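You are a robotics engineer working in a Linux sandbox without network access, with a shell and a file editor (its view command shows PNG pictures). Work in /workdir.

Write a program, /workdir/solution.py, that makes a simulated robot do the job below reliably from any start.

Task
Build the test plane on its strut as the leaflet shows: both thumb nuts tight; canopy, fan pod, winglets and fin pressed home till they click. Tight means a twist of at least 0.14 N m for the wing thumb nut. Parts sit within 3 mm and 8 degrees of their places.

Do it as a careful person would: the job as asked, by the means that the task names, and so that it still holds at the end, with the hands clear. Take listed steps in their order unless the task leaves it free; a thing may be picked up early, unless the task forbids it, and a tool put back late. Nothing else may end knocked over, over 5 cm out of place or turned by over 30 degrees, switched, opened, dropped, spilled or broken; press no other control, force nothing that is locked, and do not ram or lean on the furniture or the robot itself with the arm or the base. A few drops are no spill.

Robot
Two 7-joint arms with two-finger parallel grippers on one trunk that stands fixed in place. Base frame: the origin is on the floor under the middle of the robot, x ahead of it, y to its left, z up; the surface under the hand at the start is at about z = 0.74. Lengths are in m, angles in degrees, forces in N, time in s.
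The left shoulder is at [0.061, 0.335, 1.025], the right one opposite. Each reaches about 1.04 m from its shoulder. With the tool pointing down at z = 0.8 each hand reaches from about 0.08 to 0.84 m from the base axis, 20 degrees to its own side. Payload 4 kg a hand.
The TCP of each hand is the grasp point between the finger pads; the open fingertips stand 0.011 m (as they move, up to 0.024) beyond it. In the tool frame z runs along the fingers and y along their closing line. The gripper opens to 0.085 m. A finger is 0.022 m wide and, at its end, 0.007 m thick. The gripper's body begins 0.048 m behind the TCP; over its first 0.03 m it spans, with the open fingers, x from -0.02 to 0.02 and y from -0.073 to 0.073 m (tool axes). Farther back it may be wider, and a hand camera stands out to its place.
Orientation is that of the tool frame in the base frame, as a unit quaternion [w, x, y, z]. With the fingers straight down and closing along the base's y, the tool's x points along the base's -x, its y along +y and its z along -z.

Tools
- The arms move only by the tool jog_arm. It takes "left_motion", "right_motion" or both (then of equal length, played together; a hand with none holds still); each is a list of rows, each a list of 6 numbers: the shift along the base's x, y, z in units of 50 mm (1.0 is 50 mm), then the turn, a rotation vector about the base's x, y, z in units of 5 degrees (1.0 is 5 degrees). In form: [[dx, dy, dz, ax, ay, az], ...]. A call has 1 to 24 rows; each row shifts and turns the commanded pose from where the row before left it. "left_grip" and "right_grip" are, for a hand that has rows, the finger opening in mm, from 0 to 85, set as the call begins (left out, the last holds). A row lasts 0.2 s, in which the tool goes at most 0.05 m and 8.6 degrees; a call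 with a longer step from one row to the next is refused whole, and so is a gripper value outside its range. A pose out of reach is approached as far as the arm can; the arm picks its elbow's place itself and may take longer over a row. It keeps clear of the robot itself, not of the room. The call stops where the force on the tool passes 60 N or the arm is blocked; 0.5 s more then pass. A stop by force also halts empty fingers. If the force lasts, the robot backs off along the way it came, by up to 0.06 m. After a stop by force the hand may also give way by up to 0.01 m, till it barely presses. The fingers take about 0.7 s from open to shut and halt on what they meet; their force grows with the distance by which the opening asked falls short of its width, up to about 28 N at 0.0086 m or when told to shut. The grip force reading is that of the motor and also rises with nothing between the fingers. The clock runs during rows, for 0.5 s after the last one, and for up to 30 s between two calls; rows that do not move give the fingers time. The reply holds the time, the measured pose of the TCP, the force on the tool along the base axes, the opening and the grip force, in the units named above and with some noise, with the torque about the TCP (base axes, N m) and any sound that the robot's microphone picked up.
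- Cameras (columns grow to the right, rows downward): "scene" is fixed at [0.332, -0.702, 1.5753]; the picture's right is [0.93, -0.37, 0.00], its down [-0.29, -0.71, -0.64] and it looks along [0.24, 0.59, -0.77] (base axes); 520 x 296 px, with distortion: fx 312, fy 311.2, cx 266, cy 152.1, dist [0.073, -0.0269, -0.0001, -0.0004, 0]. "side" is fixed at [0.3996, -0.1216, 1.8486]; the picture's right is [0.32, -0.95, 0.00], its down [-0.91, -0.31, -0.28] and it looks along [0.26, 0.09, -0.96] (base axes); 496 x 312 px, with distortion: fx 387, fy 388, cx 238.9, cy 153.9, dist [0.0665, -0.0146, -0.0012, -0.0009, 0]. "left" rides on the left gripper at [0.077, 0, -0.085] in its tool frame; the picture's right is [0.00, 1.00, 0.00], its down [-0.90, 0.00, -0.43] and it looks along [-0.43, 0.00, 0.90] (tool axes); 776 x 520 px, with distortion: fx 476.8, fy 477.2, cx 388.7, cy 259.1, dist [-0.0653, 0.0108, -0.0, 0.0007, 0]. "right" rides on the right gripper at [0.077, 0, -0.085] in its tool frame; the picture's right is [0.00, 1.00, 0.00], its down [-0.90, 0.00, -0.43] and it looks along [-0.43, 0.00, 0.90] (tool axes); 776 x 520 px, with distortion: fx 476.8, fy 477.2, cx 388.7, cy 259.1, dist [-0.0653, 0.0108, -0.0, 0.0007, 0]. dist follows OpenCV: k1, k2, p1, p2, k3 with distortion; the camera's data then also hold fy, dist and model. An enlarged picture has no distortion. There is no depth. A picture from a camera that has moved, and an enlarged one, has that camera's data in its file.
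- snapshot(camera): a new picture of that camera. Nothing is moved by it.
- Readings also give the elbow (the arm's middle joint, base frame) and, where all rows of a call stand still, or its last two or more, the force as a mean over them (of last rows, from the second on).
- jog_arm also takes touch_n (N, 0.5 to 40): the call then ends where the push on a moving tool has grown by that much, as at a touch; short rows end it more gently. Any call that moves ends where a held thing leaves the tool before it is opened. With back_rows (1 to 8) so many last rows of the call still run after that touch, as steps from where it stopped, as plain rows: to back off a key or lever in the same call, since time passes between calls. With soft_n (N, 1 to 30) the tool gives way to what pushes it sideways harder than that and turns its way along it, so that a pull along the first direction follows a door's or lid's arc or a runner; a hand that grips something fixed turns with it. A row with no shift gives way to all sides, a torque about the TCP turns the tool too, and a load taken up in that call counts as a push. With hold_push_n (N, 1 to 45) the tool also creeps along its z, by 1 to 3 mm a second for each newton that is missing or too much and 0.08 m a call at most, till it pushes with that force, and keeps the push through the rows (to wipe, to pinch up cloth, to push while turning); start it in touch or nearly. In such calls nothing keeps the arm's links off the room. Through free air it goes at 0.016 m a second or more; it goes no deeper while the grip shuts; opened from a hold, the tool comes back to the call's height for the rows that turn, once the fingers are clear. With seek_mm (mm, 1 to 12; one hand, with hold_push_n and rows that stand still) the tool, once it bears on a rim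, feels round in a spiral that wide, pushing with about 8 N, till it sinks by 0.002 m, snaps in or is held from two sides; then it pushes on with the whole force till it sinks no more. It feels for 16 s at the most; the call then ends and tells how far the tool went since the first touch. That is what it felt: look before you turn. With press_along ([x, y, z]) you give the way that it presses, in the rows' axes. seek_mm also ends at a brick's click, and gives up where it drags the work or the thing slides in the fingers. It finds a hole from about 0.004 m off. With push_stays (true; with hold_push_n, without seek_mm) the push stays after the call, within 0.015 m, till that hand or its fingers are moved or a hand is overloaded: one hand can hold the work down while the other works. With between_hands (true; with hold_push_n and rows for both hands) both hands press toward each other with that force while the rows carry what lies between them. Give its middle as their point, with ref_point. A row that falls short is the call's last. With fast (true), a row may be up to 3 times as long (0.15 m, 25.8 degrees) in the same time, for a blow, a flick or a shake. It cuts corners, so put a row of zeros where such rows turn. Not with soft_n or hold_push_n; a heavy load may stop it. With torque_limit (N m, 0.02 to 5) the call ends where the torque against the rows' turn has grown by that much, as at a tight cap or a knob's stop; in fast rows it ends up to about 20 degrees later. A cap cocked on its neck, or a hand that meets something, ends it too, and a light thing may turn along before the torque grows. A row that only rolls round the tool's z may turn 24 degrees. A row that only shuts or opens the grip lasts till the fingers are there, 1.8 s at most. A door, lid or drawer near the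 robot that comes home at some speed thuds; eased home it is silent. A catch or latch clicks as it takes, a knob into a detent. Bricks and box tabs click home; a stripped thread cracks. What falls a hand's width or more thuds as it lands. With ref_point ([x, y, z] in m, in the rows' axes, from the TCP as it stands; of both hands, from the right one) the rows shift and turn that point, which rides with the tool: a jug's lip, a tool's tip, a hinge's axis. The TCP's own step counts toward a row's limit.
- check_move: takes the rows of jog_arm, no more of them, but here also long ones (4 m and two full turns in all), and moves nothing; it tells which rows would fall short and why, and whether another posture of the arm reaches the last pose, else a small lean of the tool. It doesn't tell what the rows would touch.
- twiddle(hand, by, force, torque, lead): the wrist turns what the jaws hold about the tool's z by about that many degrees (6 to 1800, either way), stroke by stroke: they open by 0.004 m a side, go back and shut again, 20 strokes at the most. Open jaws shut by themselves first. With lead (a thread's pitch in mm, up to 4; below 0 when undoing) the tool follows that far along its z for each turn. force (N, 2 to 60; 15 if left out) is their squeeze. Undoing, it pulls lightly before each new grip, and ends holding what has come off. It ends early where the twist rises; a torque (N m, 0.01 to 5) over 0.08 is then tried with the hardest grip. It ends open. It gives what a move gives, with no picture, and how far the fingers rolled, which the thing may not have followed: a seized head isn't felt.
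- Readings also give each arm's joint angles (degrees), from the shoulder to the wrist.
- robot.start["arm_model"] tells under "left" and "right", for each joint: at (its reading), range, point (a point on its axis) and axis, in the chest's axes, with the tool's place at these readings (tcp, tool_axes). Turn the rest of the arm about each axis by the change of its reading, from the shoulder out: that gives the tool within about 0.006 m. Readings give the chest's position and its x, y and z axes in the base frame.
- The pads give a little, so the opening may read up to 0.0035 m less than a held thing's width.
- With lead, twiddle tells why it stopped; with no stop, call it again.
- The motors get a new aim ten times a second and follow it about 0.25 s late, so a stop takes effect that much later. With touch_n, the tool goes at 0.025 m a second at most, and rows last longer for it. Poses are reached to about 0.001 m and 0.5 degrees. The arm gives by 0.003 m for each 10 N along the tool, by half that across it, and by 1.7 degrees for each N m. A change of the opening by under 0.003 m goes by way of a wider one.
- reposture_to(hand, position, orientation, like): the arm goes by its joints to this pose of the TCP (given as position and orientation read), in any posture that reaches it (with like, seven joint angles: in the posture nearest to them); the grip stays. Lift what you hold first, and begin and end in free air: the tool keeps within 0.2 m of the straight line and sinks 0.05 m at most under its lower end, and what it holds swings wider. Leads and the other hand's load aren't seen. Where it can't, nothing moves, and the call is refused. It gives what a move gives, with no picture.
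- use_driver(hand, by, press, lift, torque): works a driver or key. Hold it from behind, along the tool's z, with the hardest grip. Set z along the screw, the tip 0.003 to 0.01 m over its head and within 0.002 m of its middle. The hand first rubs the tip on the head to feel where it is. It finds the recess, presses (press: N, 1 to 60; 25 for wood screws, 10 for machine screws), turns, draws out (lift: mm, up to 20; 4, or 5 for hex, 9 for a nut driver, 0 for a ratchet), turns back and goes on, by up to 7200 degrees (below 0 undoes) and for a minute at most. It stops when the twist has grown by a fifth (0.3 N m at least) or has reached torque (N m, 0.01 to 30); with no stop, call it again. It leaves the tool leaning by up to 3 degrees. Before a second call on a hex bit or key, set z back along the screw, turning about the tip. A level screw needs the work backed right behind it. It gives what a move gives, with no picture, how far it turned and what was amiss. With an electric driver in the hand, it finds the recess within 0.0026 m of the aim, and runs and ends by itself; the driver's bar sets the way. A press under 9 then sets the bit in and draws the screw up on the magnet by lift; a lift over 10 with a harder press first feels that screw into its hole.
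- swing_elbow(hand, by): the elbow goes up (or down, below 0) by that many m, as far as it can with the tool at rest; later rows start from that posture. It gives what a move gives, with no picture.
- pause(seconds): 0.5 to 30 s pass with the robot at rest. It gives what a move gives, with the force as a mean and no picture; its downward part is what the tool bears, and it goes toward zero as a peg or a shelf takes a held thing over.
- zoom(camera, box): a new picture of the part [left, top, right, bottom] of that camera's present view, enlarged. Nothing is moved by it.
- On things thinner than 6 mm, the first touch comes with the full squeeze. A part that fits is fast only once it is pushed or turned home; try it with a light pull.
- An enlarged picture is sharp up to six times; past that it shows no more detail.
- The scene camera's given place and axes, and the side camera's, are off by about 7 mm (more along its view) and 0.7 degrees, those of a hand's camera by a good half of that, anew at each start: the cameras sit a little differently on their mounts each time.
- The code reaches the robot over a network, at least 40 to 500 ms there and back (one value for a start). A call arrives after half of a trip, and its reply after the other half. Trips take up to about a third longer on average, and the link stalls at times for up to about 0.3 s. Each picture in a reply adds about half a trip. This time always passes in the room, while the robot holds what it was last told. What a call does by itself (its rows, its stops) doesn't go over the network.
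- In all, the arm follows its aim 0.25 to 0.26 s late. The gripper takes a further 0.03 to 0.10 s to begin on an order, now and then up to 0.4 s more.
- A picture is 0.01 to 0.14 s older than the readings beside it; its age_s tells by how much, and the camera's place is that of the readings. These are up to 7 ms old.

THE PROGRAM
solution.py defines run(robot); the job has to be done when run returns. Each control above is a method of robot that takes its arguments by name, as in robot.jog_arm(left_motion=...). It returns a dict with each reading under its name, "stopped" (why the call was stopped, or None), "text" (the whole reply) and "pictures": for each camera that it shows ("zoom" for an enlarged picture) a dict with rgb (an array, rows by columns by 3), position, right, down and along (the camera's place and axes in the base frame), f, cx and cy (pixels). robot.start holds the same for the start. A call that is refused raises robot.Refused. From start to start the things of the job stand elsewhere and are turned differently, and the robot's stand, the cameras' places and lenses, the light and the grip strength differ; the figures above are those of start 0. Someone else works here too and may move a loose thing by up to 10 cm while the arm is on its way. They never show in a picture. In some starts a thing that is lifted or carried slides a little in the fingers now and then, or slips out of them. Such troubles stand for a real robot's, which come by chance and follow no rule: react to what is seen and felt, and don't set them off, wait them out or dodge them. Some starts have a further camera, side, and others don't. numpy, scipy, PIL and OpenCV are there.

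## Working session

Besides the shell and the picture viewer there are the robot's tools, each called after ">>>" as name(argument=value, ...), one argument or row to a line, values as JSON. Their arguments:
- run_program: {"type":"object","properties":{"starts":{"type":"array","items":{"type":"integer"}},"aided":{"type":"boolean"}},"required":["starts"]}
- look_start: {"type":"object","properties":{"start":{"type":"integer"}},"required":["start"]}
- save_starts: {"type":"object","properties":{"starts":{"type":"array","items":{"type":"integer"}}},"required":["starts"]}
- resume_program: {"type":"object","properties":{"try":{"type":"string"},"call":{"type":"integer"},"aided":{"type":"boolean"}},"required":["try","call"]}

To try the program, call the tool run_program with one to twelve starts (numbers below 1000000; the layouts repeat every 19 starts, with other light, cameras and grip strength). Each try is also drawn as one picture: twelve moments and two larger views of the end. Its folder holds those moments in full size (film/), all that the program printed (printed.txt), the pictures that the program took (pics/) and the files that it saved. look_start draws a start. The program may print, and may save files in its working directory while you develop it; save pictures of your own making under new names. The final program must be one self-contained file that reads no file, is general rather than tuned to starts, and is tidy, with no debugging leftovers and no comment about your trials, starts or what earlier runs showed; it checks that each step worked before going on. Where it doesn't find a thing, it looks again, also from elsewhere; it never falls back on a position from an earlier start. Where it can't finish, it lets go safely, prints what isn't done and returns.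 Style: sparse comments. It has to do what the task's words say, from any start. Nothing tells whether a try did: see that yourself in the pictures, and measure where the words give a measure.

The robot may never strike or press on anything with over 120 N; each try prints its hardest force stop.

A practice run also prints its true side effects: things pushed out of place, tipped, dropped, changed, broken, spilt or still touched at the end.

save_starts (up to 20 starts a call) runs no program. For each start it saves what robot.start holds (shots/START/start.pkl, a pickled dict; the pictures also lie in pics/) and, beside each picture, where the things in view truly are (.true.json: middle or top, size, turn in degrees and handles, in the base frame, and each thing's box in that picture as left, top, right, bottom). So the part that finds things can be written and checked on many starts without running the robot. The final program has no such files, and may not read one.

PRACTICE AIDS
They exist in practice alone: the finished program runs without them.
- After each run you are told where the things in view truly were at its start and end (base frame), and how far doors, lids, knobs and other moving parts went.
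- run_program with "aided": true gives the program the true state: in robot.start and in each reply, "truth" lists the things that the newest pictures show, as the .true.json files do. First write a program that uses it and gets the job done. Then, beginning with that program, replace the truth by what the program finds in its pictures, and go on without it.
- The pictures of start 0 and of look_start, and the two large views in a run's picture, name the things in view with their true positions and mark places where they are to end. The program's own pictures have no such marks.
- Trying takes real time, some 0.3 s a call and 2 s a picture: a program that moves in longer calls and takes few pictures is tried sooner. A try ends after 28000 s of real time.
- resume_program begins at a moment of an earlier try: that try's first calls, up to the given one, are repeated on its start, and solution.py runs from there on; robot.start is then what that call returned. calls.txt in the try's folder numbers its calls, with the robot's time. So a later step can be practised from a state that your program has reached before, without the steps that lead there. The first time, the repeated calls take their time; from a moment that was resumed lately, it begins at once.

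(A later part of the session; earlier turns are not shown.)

```bash
cd /workdir && cat src/d_hand.py src/e_scene.py
```

```text
# ------------------------------------------------------------------ motion

class Trouble(Exception):
    """A step did not work; it may be tried again."""


STILL = [0.0] * 6
TRAVEL_Z, STEEPEST = 0.97, 72


def rows_between(A, B, speed=48 * MM):
    shift, spin = B[:3, 3] - A[:3, 3], rotvec(B[:3, :3] @ A[:3, :3].T)
    if norm(shift) < 1e-5 and norm(spin) < 0.01:
        return []
    n = int(np.ceil(max(norm(shift) / speed, norm(spin) / 8.4)))
    return [[float(v) for v in np.r_[shift / n / 0.05, spin / n / 5]]] * n


def nearest_on(path, point):
    spots = [a + (b - a) * np.clip((point - a) @ (b - a) / (norm(b - a) ** 2 + 1e-12), 0, 1) for a, b in zip(path, path[1:])]
    return min(spots, key=lambda spot: norm(spot - point))


class Hand:
    """One arm with its gripper and camera. `aim` follows the commanded pose of the tool."""
    UPPER, FORE, WRIST = 0.4210, 0.3145, 0.3095

    def __init__(self, robot, side, start):
        self.robot, self.side = robot, side
        model = start["arm_model"][side]
        joints = apply(pose(start["chest position"], np.array(start["chest axes"]).T), model["point"])
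        self.mirror = -np.sign(model["axis"][0][2])
        self.shoulder = np.r_[joints[0, :2], joints[1, 2]]
        self.home = pose(self.shoulder + [0.24, 0, 0.03], UPRIGHT)
        self.mount, self.offset = np.eye(4), np.zeros(3)
        self.lens = View(start["pictures"][side], self.mount)
        self.heard, self.failed, self.holding = [], [], False
        self.take(robot.start)
        self.aim, self.aim_known = self.at, False

    def arm(self, T):
        """From the shoulder to the wrist, for one pose or many."""
        return T[..., :3, 3] - self.WRIST * T[..., :3, 2] - self.shoulder

    def spare(self, T):
        """By how much the arm could stretch further."""
        return self.UPPER + self.FORE - norm(self.arm(T))

    def posture(self, T):
        """The joint angles with the elbow up, and whether the wrist is then bent the usual way."""
        x, y, z = np.moveaxis(self.arm(T), -1, 0)
        a, b = self.UPPER, self.FORE
        c = np.clip(np.sqrt(x * x + y * y + z * z), 0.25, a + b - 1e-6)
        pan = np.arctan2(y, x)
        lean = np.arccos(np.clip(z / c, -1, 1)) - np.arccos((a * a + c * c - b * b) / (2 * a * c))
        bend = np.pi - np.arccos((a * a + b * b - c * c) / (2 * a * b))
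        forearm = Rotation.from_euler("zy", np.c_[np.ravel(-pan), np.ravel(-lean - bend)]).as_matrix()
        M = forearm.reshape(T.shape[:-2] + (3, 3)) @ T[..., :3, :3]
        wrist = np.degrees(np.stack([np.arctan2(M[..., 1, 2], M[..., 0, 2]), np.arccos(np.clip(M[..., 2, 2], -1, 1)),
                                     np.arctan2(-M[..., 2, 1], M[..., 2, 0])], -1))
        usual = np.all(np.abs(wrist - [0, 62.5, 0]) < [110, 50.5, 145], -1) & (c > 0.3) & (self.spare(T) > 0)
        flipped = (wrist * [1, -1, 1] + [0, 180, 0]) % 360 - 180
        wrist = np.where((usual | (np.abs(wrist).max(-1) <= np.abs(flipped).max(-1)))[..., None], wrist, flipped)
        joints = np.concatenate([np.degrees(np.stack([-pan, lean, 0 * pan, bend], -1)), wrist], -1)
        return joints * np.resize([self.mirror, 1], 7), usual

    def within_reach(self, T, spare=6 * MM):
        """The pose, drawn towards the shoulder as far as the arm's length demands."""
        arm, T = self.arm(T), T.copy()
        room = np.sqrt(np.maximum((self.UPPER + self.FORE - spare) ** 2 - arm[..., 2] ** 2, 0))
        T[..., :2, 3] += arm[..., :2] * np.minimum(room / norm(arm[..., :2]) - 1, 0)[..., None]
        return T

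    def overhead(self, T):
        T = T.copy()
        T[..., 2, 3] = np.maximum(T[..., 2, 3], TRAVEL_Z)
        return self.within_reach(T, 20 * MM)

    def strain(self, T):
        """What it costs the arm to work at a pose: more where it has failed before, infinite where it cannot."""
        spare, arm, tilt = self.spare(T), self.arm(T), np.degrees(np.arccos(np.clip(-T[..., 2, 2], -1, 1)))
        inwards = -np.sign(self.shoulder[1]) * np.degrees(np.arctan2(arm[..., 1], arm[..., 0]))
        joints, usual = self.posture(np.array([T, self.overhead(T)]))
        able = (spare > 7 * MM) & (tilt < STEEPEST) & (inwards > -70) & (inwards < 58)
        able &= np.all(np.abs(joints[..., 3:]) < [138, 150, 113, 150], (0, -1))
        cost = tilt / 50 + 15 * np.maximum(0.025 - spare, 0) + np.maximum(inwards - 35, 0) / 100 + 1.5 * ~usual.all(0)
        for F in self.failed:
            cost += (norm((T - F)[..., :3, 3]) < 0.09) & (np.einsum("...ij,ij", T[..., :3, :3], F[:3, :3]) > 2.94)
        return np.where(able, cost, np.inf)

    def take(self, reply):
        self.reply = reply
        w, x, y, z = reply[self.side + "_orientation"]
        self.at = pose(reply[self.side + "_position"] - self.offset, Rotation.from_quat([x, y, z, w]).as_matrix())
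        self.opening = reply[self.side + "_grip_width"] / MM
        self.joints = np.array(reply[self.side + "_joint angles"])
        self.force = np.array(reply[self.side + "_ft_force"])
        self.heard += [line[7:] for line in reply["text"].splitlines() if line.startswith("heard: ")]
        return reply

    def call(self, control, **arguments):
        try:
            return self.take(getattr(self.robot, control)(**arguments))
        except self.robot.Refused as error:
            self.aim, self.aim_known = self.at, False
            raise Trouble(f"the {self.side} arm refuses: {error}") from error

    def jog(self, rows, grip=None, **options):
        for i in range(0, len(rows), 24):
            options[self.side + "_motion"] = rows[i:i + 24]
            if grip is not None:
                options[self.side + "_grip"], self.holding = float(np.clip(grip, 0, 85)), grip == 0
            if self.call("jog_arm", **options)["stopped"]:
                break

    def follow(self, legs, grip=None, rest=1, **options):
        """Goes through (pose, step length) pairs on straight lines; tells whether it got to the last."""
        poses = [self.aim] + [T for T, _ in legs]
        rows = [row for A, (B, speed) in zip(poses, legs) for row in rows_between(A, B, speed)]
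        self.jog(rows + [STILL] * max(rest, not rows), grip, **options)
        distance, turning = apart(self.at, poses[-1])
        if "on the row's line" in self.reply["text"]:
            self.aim = pose(nearest_on([T[:3, 3] for T in poses], self.at[:3, 3]), self.at[:3, :3])
        elif self.reply["stopped"] or "out of reach" in self.reply["text"]:
            self.aim, self.aim_known = self.at, False
        else:
            self.aim = poses[-1].copy()
            if norm(self.force) < 3:
                self.aim[:3, :3] = turn(rotvec(self.at[:3, :3] @ self.aim[:3, :3].T), 0.3) @ self.aim[:3, :3]
        return not self.reply["stopped"] and distance < 7 * MM and turning < 2.5

    def line(self, T, speed=25 * MM, **options):
        return self.follow([(T, speed)], **options)

    def home_in(self, T, tolerance):
        """Every move ends a little off its aim, so small ones follow until one ends close enough."""
        for _ in range(4):
            if apart(self.at, T)[0] > tolerance:
                self.line(shifted(self.aim, 0.6 * (T - self.at)[:3, 3]), 2 * MM, rest=0)

    def grip(self, opening):
        self.jog([STILL], opening)

    def push(self, direction, force, **options):
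        self.jog([STILL] * 6, hold_push_n=force, press_along=direction.tolist(), **options)
        self.aim, self.aim_known = self.at, False

    def roll(self, degrees, grip, **options):
        """Sets the fingers, then turns the tool about its own axis; tells whether it got all the way."""
        n = int(abs(degrees) / 23) + 1
        self.jog([STILL] * 2 + [STILL[:3] + (self.aim[:3, 2] * degrees / n / 5).tolist()] * n, grip, **options)
        self.aim = self.at if self.reply["stopped"] else self.aim @ pose(R=turn(EZ, degrees))
        return not self.reply["stopped"]

    def twist(self, torque):
        """Gives what is between the fingers up to a quarter turn; tells whether it met the torque."""
        reply = self.call("twiddle", hand=self.side, by=90, lead=THREAD_PITCH / MM, torque=torque)
        self.aim, self.aim_known = self.at, False
        return "torque asked" in reply["text"]

    def reposture(self, T):
        x, y, z, w = Rotation.from_matrix(T[:3, :3]).as_quat()
        self.call("reposture_to", hand=self.side, position=(T[:3, 3] + self.offset).tolist(), orientation=[w, x, y, z],
                  like=self.posture(T)[0].tolist())
        self.aim_known = not self.reply["stopped"]
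        self.aim = T if self.aim_known else self.at

    def crossing(self, A, B):
        """Poses from A to B, turning the way round that keeps the last joint within its range. The tool's lean
        turns along, so that a load stays level, if the wrist allows."""
        first, last = (rotvec(swing(-EZ, T[:3, 2])) for T in (A, B))
        start, end = (heading(turn(lean, -1) @ T[:3, 0]) for lean, T in ((first, A), (last, B)))
        before, after = self.posture(np.array([A, B]))[0]
        expected = heading(self.arm(B)) - heading(self.arm(A)) - self.mirror * (after - before)[6]
        yaw = end - start + 360 * np.round((expected - end + start) / 360)
        for along in (yaw, 0):
            change = turn(EZ, -along) @ last - first
            n = int(np.ceil(max(1, norm(B[:3, 3] - A[:3, 3]) / 0.044, np.hypot(yaw, norm(change)) / 8)))
            route = [self.within_reach(pose(A[:3, 3] + u * (B - A)[:3, 3], turn(turn(EZ, u * along) @ (first + u * change), 1)
                                            @ turn(EZ, start + u * yaw) @ UPRIGHT)) for u in np.arange(1, n + 1) / n]
            if self.posture(np.array(route))[1].all():
                break
        return route

    def travel(self, way_in, way_out=(), grip=None):
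        """Leaves by one list of poses, crosses at the travelling height and comes in by another."""
        start, end = self.overhead(([self.aim] + list(way_out))[-1]), self.overhead(way_in[0])
        straight = self.posture(np.array([start, end]))[1].all() and self.joints[5] > 0
        legs = [(T, 15 * MM) for T in way_out] + [(start, 35 * MM)]
        arrived = self.follow(legs + [(T, 48 * MM) for T in self.crossing(start, end) if straight], grip, rest=0)
        if self.reply["stopped"] or self.at[2, 3] < TRAVEL_Z - 0.05:
            self.failed.append(way_in[-1])
            raise Trouble(f"the {self.side} hand was stopped on its way")
        if not (straight and arrived and self.aim_known and abs(self.joints[2]) < 18):
            self.reposture(end)
        if apart(end, way_in[-1])[0] > 0.1 * MM and not self.follow([(T, 30 * MM) for T in way_in]):
            self.failed.append(way_in[-1])
            raise Trouble(f"the {self.side} hand does not get there")

    def picture(self, target=None, radius=0.0):
        """A view of the hand's camera, enlarged around the target if there is one."""
        if target is None:
            picture = self.robot.snapshot(camera=self.side)["pictures"][self.side]
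        else:
            lens = self.lens
            lens.stated = self.at @ CAMERA_IN_TOOL
            share = radius * lens.f[0] / norm(target - lens.T[:3, 3]) / (lens.size[1] / 2)
            half = lens.size / 2 * np.clip(share, 0.25, 1)
            centre = np.clip(lens.project(target), half, lens.size - half)
            reply = self.robot.zoom(camera=self.side, box=[int(v) for v in np.r_[centre - half, centre + half]])
            picture = reply["pictures"]["zoom"]
        view = View(picture, self.mount)
        view.stated = shifted(view.stated, -self.offset)
        view.blockers = [(gripper(round(self.opening), False), self.at)]
        return view

    def viewpoint(self, target, distance, yaw, lean=0):
        """A pose from which the camera looks at the target, leaning outwards as far as needed."""
        outwards = unit(cross(target - self.shoulder, EZ))
        for more in range(0, 61, 5):
            R = turn(outwards, more) @ turn(EZ, yaw) @ UPRIGHT @ turn(EY, lean)
            T = pose(target - R @ apply(CAMERA_IN_TOOL, EZ * distance), R)
            if self.spare(T) > 0.03 and self.strain(T) < np.inf and self.posture(np.array([T, self.overhead(T)]))[1].all():
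                return T
        return None


# ------------------------------------------------------------------- scene

ON_TABLE = np.array([5e-3, 5e-3, 2e-4, 1e-5, 1e-5, 0.15])
IN_RACK = np.array([1e-3, 1e-3, 2e-4, 0.01, 0.01, 0.01])
ANY_WAY = np.array([5e-3, 5e-3, 8e-3, 0.2, 0.2, 0.1])
FALLEN = np.repeat([5e-3, 0.2], 3)
PROPPED = {"wing", "tailplane"}
ROUND, PLATES = {"thumb nut", "aerial"}, {"winglet", "fin"}
TWO_ENDED = {"servo", "canopy", "wing", "tailplane", "fan pod"}
RACK_SLOTS = [(kind, pose([0, y * MM, z * MM]))
              for kind, y, z in (("fin", 0, 4.8), ("winglet", -44.5, 11), ("winglet", -88, 11), ("aerial", -130, 8))]
RACK_DEPTH, KIT_RADIUS = 14 * MM, 0.62


class Part:
    """`T` is None while it is lost or in a hand; `views` show it where it is; `depth` is how far it is in a slot."""

    def __init__(self, kind):
        self.kind, self.shape = kind, SHAPES[kind]
        self.mounted, self.fell, self.hold, self.doubts = False, False, None, 0
        self.lose(None)

    @property
    def centre(self):
        return apply(self.T, self.shape.middle)

    @property
    def stances(self):
        if self.kind in ROUND:
            return {round(up[2], 1): np.r_[norm(up[:2]), 0, up[2]] for up in self.shape.stances}.values()
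        return self.shape.stances

    def lose(self, near):
        self.T, self.views, self.last_seen, self.depth = None, [], near, 0.0
        self.studied = self.sought = False


@functools.cache
def twins(kind):
    """The turns about its length after which a part has the same outline."""
    step = {"nose weight": 90, "battery": 180, "receiver": 180, "tailplane": 180}.get(kind, 360)
    return [turned(pose(), turn(EX, a), SHAPES[kind].middle) for a in range(0, 360, step)]


def turning(kind, A, B):
    return angle(A[:3, 2], B[:3, 2]) if kind in ROUND else apart(A, B)[1]


def shown_share(view, shape, T, others):
    points = apply(T, shape.skin[::len(shape.skin) // 40 + 1])
    return 1 - view.hidden(points, others).mean()


def best_views(views, shape, T, others, most=4):
    merits = [shown_share(v, shape, T, others) ** 2 * np.sqrt(v.f[0] / norm(T[:3, 3] - v.T[:3, 3])) for v in views]
    return [views[i] for i in np.argsort(merits)[::-1][:most] if merits[i] > 2]


def sweep(view, free, shape, colours, point):
    """The upright pose that agrees best with a patch of colour, after its score."""
    guesses = [onto_blob(view, free, shape, shape.resting(EZ, yaw, point), colours, point)
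               for yaw in np.arange(0, 360, 6 if shape.radius > 0.1 else 15)]
    return max(((likeness([(view, free)], shape, T)[0], T) for T in guesses), key=lambda guess: guess[0])


def attitudes(step):
    """Turns that cover all ways of lying."""
    tilts = np.arange(0, 181, 30)
< truncated lines 298-356 >
...., 0], index[..., 1]

    def on_mat(self, point):
        i, j = self.cell(point)
        return self.bare[i - 8:i + 9, j - 8:j + 9].any()

    def gap_under(self, points):
        return (points[:, 2] - self.top[self.cell(points)]).min()

    def room(self, things):
        """For each cell, the distance to the nearest that is not bare mat."""
        bare = (self.bare & (self.top <= TABLE_Z)).astype(np.uint8)
        for shape, T in things:
            for solid in shape.solids:
                cv2.fillConvexPoly(bare, cv2.convexHull(np.c_[self.cell(apply(T, solid.corners))[::-1]].astype(np.int32)), 0)
        return cv2.distanceTransform(bare, cv2.DIST_L2, 5) * self.CELL


class Scene:
    """What is known of the fuselage, the rack, the parts and the mat around them."""

    def __init__(self, plane, places):
        self.plane, self.rack, self.places, self.filled = plane, None, places, {}
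        kinds = ["wing", "tailplane", "canopy", "battery", "fan pod", "servo", "servo", "receiver", "nose weight",
                 "thumb nut", "thumb nut"] + [kind for kind, _ in RACK_SLOTS]
        self.parts = [Part(kind) for kind in kinds]
        self.traces, self.floor = [], None

    def things(self, but=()):
        fixed = [(FUSELAGE, self.plane)] + [(RACK, self.rack)] * (self.rack is not None)
        return fixed + [(p.shape, p.T) for p in self.parts if p.T is not None and p not in but]

    def base(self, place):
        """The shape and pose of the thing that carries the place."""
        if place.base is None:
            return FUSELAGE, self.plane
        part = self.filled.get(place.base)
        return SHAPES[place.base.kind], self.seat(place.base) if part is None else part.T

    def seat(self, place):
        return self.base(place)[1] @ place.T

    def planned(self, before=None):
        """The parts still to be mounted, in their places."""
        places = itertools.takewhile(lambda place: place is not before, self.places)
        return [(SHAPES[place.kind], self.seat(place)) for place in places if place not in self.filled]

    def settle(self, part, T, views, depth=0.0):
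        part.T, part.views, part.depth = T, list(views), depth
        self.traces.append((part.shape, T))

    def fill(self, place, part):
        part.mounted, self.filled[place] = True, part

    def empty(self, place):
        if place in self.filled:
            self.filled.pop(place).mounted = False

    def find_rack(self, views):
        others = self.things()
        for view in views:
            free = view.uncovered(others)
            for area, point in blobs(view, free, ["dark", "red", "navy"], TABLE_Z + 17 * MM):
                if not 0.0095 < area < 0.02 or norm(point - self.plane[:3, 3]) > KIT_RADIUS:
                    continue
                score, T = sweep(view, free, RACK, ["dark"], point)
                if score < 0.5:
                    continue
                seen = best_views(views, RACK, T, others)
                T = fit_edges(seen, RACK, T, ON_TABLE, [10, 6, 4], others).T
                fits = [fit_edges(seen, RACK, start @ pose(EY * along * MM), ON_TABLE, [5, 3, 2, 1.5], others)
                        for start in (T, turned(T, turn(EZ, 180), apply(T, RACK.middle))) for along in range(-24, 25, 8)]
                sights = [(v, v.uncovered(others)) for v in seen]
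                fit = max(fits, key=lambda fit: 2 * fit.score + sum(
                    likeness(sights, SHAPES[kind], fit.T @ slot, False)[0] for kind, slot in RACK_SLOTS if kind != "aerial"))
                if fit.score > 0.35:
                    self.rack = fit.T
                    return

    def find_racked(self, part, views):
        """Looks for the part in the slots of its kind that no other part fills."""
        others = self.things([part])
        for T in [self.rack @ slot for kind, slot in RACK_SLOTS if kind == part.kind and self.rack is not None]:
            seen = best_views(views, part.shape, T, others)
            fit = fit_edges(seen, part.shape, T, IN_RACK, [2, 1.5, 1], others)
            alike = likeness([(v, v.uncovered([t for t in others if t[0] is not RACK])) for v in seen], part.shape, T, False)[0]
            vacant = all(norm(P[:3, 3] - T[:3, 3]) > 0.02 for shape, P in others if shape is part.shape)
            if alike > 0.55 and fit.score > 0.32 and vacant:
                return self.settle(part, T, views, RACK_DEPTH)

    def refit(self, part, T, views, reaches):
        others = self.things([part])
        if part.kind in PROPPED and not part.depth:
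            fit = fit_edges(views, part.shape, T, ANY_WAY, reaches, others)
            if angle(fit.T[:3, 2], EZ) > 6 or fit.T[2, 3] > TABLE_Z + 5 * MM:
                return fit
            T, reaches = part.shape.landed(fit.T, EZ), reaches[-4:]
        slack = (IN_RACK if part.depth else ON_TABLE) * np.r_[[1] * 5, part.kind not in ROUND or T[2, 2] ** 2 < 0.9]
        return fit_edges(views, part.shape, T, slack, reaches, others)

    def either_end(self, part, T, views, reaches):
        """The fits from the pose and from its half turn, the better first."""
        fit = self.refit(part, T, views, reaches)
        if part.kind not in TWO_ENDED or abs(fit.T[2, 2]) < 0.7:
            return fit, fit
        other = self.refit(part, turned(fit.T, turn(fit.T[:3, 2], 180), apply(fit.T, part.shape.middle)), views, reaches)
        return (fit, other) if fit.score >= other.score else (other, fit)

    def check(self, part, view):
        """Refines the part's pose from a close view; tells whether it is still there."""
        others = self.things([part])
        if shown_share(view, part.shape, part.T, others) < 0.3:
            return True
        earlier = best_views(part.views, part.shape, part.T, others, 2) if part.kind in PROPPED else []
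        fit = self.refit(part, part.T, [view] + earlier, [3, 2, 1.5, 1, 0.7])
        free = view.uncovered([thing for thing in others if not (part.depth and thing[0] in (RACK, FUSELAGE))])
        alike, area = likeness([(view, free)], part.shape, fit.T, not part.depth)
        if area > 60 * MM ** 2 and (alike < 0.5 or fit.score < (0.35 if part.kind in PROPPED else 0.55) * 0.8 ** part.doubts):
            part.doubts += 1
            return False
        self.settle(part, fit.T, part.views + [view], part.depth)
        return True

    def aligned(self, place, view, others, but=()):
        """The pose of the place's base as this view shows it."""
        shape, T = self.base(place)
        mounted = [(p.shape, p.T) for p in self.parts if p.mounted and p not in but and p.shape is not shape]
        if place.base is None:
            return fit_edges([view], joined([(shape, T)] + mounted, T), T, [1e-3, 1e-3, 1e-4, 1e-5, 1e-5, 1e-3],
                             [2, 1.5, 1, 0.7], others).T
        return fit_edges([view], shape, T, [1e-3, 1e-3, 2e-4, 1e-5, 1e-5, 4e-3], [2.5, 1.5, 1, 0.7], others + mounted).T

    def in_place(self, part, place, view):
        """The part's pose in or just over its place, measured against the base; None if it is not to be seen there."""
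        seen = self.aligned(place, view, [(part.shape, part.T)], [part]) @ inv(self.base(place)[1])
        others = [(shape, seen @ P) for shape, P in self.things([part])]
        slack = [6e-4, 6e-4, 1e-3, 0.02, 0.02, 0.01 * (part.kind not in ROUND)]
        fits = [fit_edges([view], part.shape, shifted(seen @ part.T, lift * MM * EZ), slack, [2, 1.5, 1, 0.7], others)
                for lift in (0, 3, 6, 9)]
        fit = max(fits, key=lambda fit: fit.score + 0.12 * (fit is fits[0]))
        alike = likeness([(view, view.uncovered([]))], part.shape, fit.T, False)[0]
        return inv(seen) @ fit.T if fit.score > 0.45 and fit.count > 15 and alike > 0.25 else None

    def recognise(self, part, views):
        """Looks for the part, upright on the mat, among the patches of colour that nothing else accounts for."""
        shape, others = part.shape, self.things([part])
        colours = {s.colour for s in shape.solids}
        free = {view: view.uncovered(others) for view in views}
        seeds = [(abs(np.log(area / shape.size)), view, point) for view in views
                 for area, point in blobs(view, free[view], colours, TABLE_Z + 12 * MM)
                 if 0.25 < area / shape.size < 2.5 and norm(point - self.plane[:3, 3]) < KIT_RADIUS]
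        best, tried = (0, None), []
        for _, view, point in sorted(seeds, key=lambda seed: seed[0]):
            if sum(norm(point - p) < 0.02 for p in tried) > 1 or best[0] > 1.4:
                continue
            tried.append(point)
            score, T = sweep(view, free[view], shape, colours, point)
            if score > 0.4:
                seen = best_views(views, shape, T, others)
                reaches = [12, 9, 6, 4, 3, 2, 1.5, 1] if part.kind in PROPPED else [4, 3, 2, 1.5, 1]
                fit = self.either_end(part, T, seen, reaches)[0]
                alike = likeness([(v, free[v]) for v in seen], shape, fit.T)[0]
                if alike > 0.6 and alike + fit.score > best[0]:
                    best = alike + fit.score, fit.T
        if best[0] > 1.0:
            self.settle(part, best[1], views)

    def sights(self, part, views, level):
        """The views with their pixels in which nothing else can hide the part at that level, or be taken for it."""
        kin = set().union(*(group for group in KIN if part.shape.colour in group))
        covers = [(piece, T) for shape, T in self.things([part]) for piece in shape.pieces
                  if piece.colour in kin or apply(T, piece.corners)[:, 2].max() > level]
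        return [(view, view.uncovered(covers)) for view in views]

    def rays(self, part, view):
        """The unexplained patches of the part's colour: the rays through them to the table, and their relative sizes."""
        eye, shape = view.T[:3, 3], part.shape
        return [(eye, point - eye, area / shape.size) for level in (TABLE_Z, np.inf)
                for area, point in blobs(*self.sights(part, [view], level)[0], [shape.colour], TABLE_Z, False)
                if 0.12 < area / shape.size < 5]

    def sightings(self, part, rays, earlier):
        """Points where the rays meet earlier ones, or mat that used to be bare, the likeliest first."""
        shape, found, points = part.shape, [], []
        for (a, u, size_a), (b, v, size_b) in itertools.product(rays, earlier):
            if norm(a - b) > 0.04 and angle(u, v) > 12:
                s, t = np.linalg.lstsq(np.c_[u, -v], b - a, rcond=None)[0]
                point, miss = (a + s * u + b + t * v) / 2, norm(a + s * u - b - t * v) / (0.3 * shape.radius + 2 * MM)
                if miss < 1 and TABLE_Z - 5 * MM < point[2] < 0.89 and self.floor.on_mat(point):
                    found.append((miss + np.abs(np.log([size_a * s * s, size_b * t * t])).sum(), point))
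        for eye, way, size in rays:
            point = eye + way * (1 + 8 * MM / way[2])
            if self.floor.bare[self.floor.cell(point)] and size > 0.25:
                found.append((2 + 2 * abs(np.log(size)), point))
        for _, point in sorted(found, key=lambda pair: pair[0]):
            if all(norm(point - other) > 0.6 * shape.radius for other in points):
                points.append(point)
        return points

    def guesses(self, part, point, views):
        """The poses at the point that agree best with the views, on the table and in any attitude, with their scores."""
        shape, step = part.shape, 10 if part.shape.radius > 0.06 else 20
        centre = np.vstack([piece.skin for piece in shape.pieces if piece.colour == shape.colour]).mean(0)
        sights = self.sights(part, [view.coarse(point, shape.radius / 25) for view in views], point[2])
        lying = [shape.resting(up, yaw, point) for up in part.stances for yaw in range(0, 360, step // 2)]
        lying = [shifted(T, (point - apply(T, centre)) * [1, 1, 0]) for T in lying]
        lying = [T for T in lying if abs(apply(T, centre)[2] - point[2]) < 6 * MM + 0.3 * shape.radius]
        loose = [pose(point - R @ centre, R) for R in attitudes(step)]
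        depths = [TABLE_Z - apply(T, shape.corners)[:, 2].min() for T in loose]
        loose = [shifted(T, EZ * max(depth, 0)) for T, depth in zip(loose, depths) if depth < 4 * MM + 0.3 * shape.radius]
        found = [], []
        for poses, best in zip((lying, loose), found):
            for score, T in sorted(((likeness(sights, shape, T, False)[0], T) for T in poses), key=lambda guess: -guess[0])[:150]:
                if len(best) < 12 and all(turning(part.kind, T, other @ twin) > 25 for _, other in best for twin in twins(part.kind)):
                    best.append((score, T))
        return found

    def identify(self, part, point, views):
        """Settles how the part lies near the point from two close views, if a pose fits them."""
        shape, others, fits = part.shape, self.things([part]), []
        seen = self.sightings(part, *(self.rays(part, view) for view in views))
        point = next((other for other in seen if norm(other - point) < 0.025 + shape.radius / 2), point)
        sights = self.sights(part, [view.coarse(point, shape.radius / 50) for view in views], point[2])
        reaches = [max(shape.radius / MM * share, 2) for share in (0.25, 0.2, 0.14, 0.1, 0.06, 0.03)] + [1.5, 1, 0.7]
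        props = np.vstack([apply(T, other.skin) for other, T in others])

        def attempt(T, lying, least=0.45):
            if likeness(sights, shape, T, False)[0] > least:
                fit = fit_edges(views, shape, T, ON_TABLE if lying else FALLEN, reaches, others)
                sunk = max(TABLE_Z - 1.5 * MM - apply(fit.T, shape.corners)[:, 2].min(), 0)
                propped = part.kind == "fan pod" or shape.distance(apply(inv(fit.T), props)) < 4 * MM
                merit = fit.score + likeness(sights, shape, fit.T, False)[0] - 50 * sunk
                fits.append((merit - (0 if lying else 0.06 if propped else 0.2), fit))

        def best():
            return max(fits, key=lambda rated: rated[0])

        for guesses, lying in zip(self.guesses(part, point, views), (True, False)):
            for _, T in guesses:
                attempt(T, lying, 0.2)
        merit = 0
        while fits and best()[0] > max(merit + 0.04, 0.7):
            merit, fit = best()
            for R in [*Rotation.create_group("O").as_matrix(), *(turn(axis, 20) for axis in np.r_[np.eye(3), -np.eye(3)])]:
                attempt(fit.T @ turned(pose(), R, shape.middle), False)
            T = best()[1].T
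            for up in [max(shape.stances, key=lambda up: up @ T[2, :3]), *part.stances]:
                attempt(shape.landed(T, up), True)
        if merit > 1.15 and best()[1].score > 0.55:
            T = max((best()[1].T @ twin for twin in twins(part.kind)), key=lambda T: T[2, 2])
            if part.kind in ROUND:
                T = T @ pose(R=turn(EZ, heading(T[2, :3])))
            self.settle(part, T, views)
```

```bash
cd /workdir && sed -n 62,135p src/e_scene.py
```

```text
    """The upright pose that agrees best with a patch of colour, after its score."""
    guesses = [onto_blob(view, free, shape, shape.resting(EZ, yaw, point), colours, point)
               for yaw in np.arange(0, 360, 6 if shape.radius > 0.1 else 15)]
    return max(((likeness([(view, free)], shape, T)[0], T) for T in guesses), key=lambda guess: guess[0])


def attitudes(step):
    """Turns that cover all ways of lying."""
    tilts = np.arange(0, 181, 30)
    return [turn(EZ, yaw) @ turn(EX, tilt) @ turn(EZ, spin) for tilt in tilts for yaw in range(0, 360, step)
            for spin in np.linspace(0, 360, [1, 8, 12, 12, 12, 8, 1][tilt // 30], endpoint=False)]


def find_fuselage(views):
    sights = [(view, view.uncovered([])) for view in views]
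    level = TABLE_Z + DECK_HEIGHT
    guesses = [pose(point - turn(EZ, yaw) @ [0.093, 0, 0], turn(EZ, yaw)) for view, free in sights
               for area, point in blobs(view, free, ["wood"], level, False) if 2e-3 < area < 5e-3 for yaw in range(0, 360, 6)]
    scores = [likeness(sights, FUSELAGE, T, False)[0] for T in guesses]
    return guesses[np.argmax(scores)] if max(scores, default=0) > 0.55 else None


def calibrate(views, T):
    """Fits the fuselage and the mount of the camera that took the views."""
    mount, best = views[0].mount, None
    for shift in [0 * EX] + [s * 6 * MM * axis for axis in (EX, EY, EZ) for s in (1, -1)]:
        mount[:] = pose(shift)
        fit = fit_edges(views, FUSELAGE, T, [5e-3, 5e-3, 3e-4, 1e-5, 1e-5, 0.02],
                        [16, 13, 10, 8, 6, 5, 4, 3, 2, 1.5, 1, 1], mount_slack=np.repeat([4e-3, 8e-3], 3))
        if best is None or fit.score > best[0].score:
            best = fit, mount.copy()
        if fit.score > 0.53:
            break
    mount[:] = best[1]
    return best[0]


class Floor:
    """Where bare mat was seen, and how high the unknown things beside it may be."""
    CELL, CORNER, SIZE = 4 * MM, np.array([0.1, -1.1]), (290, 600)

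    def __init__(self, views, known):
        cells = np.moveaxis(np.indices(self.SIZE), 0, -1) * self.CELL + self.CORNER
        self.points = np.dstack([cells, np.full(self.SIZE, TABLE_Z)])
        self.bare, taken = np.zeros((2,) + self.SIZE, bool)
        for view in views:
            pixels = view.project(self.points)
            seen = view.inside(pixels) & (norm(self.points - view.T[:3, 3]) < 0.9)
            x, y = pixels[seen].round().astype(int).T
            mat = view.colours == CODE["mat"]
            light = view.tones(0.7)[..., 0]
            sure = mat & (light > np.median(light[mat]) - 0.35) if mat.any() else mat
            self.bare[seen] |= cv2.erode(sure.astype(np.uint8), np.ones((3, 3)))[y, x] > 0
            taken[seen] |= (view.uncovered(known) & ~mat)[y, x]
        taken = cv2.morphologyEx((taken & ~self.bare).astype(np.uint8), cv2.MORPH_OPEN, np.ones((2, 2))) > 0
        self.raise_over(taken)

    def raise_over(self, taken):
        # A thing may rise away from the robot as steeply as the leaflet does; past the mat's ends there may be a wall.
        depth = np.cumsum(taken, 0)
        depth -= np.maximum.accumulate(depth * self.bare, 0)
        height = taken * (16 * MM + 1.45 * self.CELL * np.maximum(depth - 4, 0)) * (np.cumsum(self.bare, 0) > 0)
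        height[:, self.bare.sum(0) < 10] = 1
        self.top = TABLE_Z + cv2.dilate(height, np.ones((3, 3)))

    def cell(self, points):
        index = np.clip(np.round((points[..., :2] - self.CORNER) / self.CELL), 0, np.array(self.SIZE) - 1).astype(int)
        return index[..., 0], index[..., 1]

    def on_mat(self, point):
        i, j = self.cell(point)
        return self.bare[i - 8:i + 9, j - 8:j + 9].any()

    def gap_under(self, points):
```

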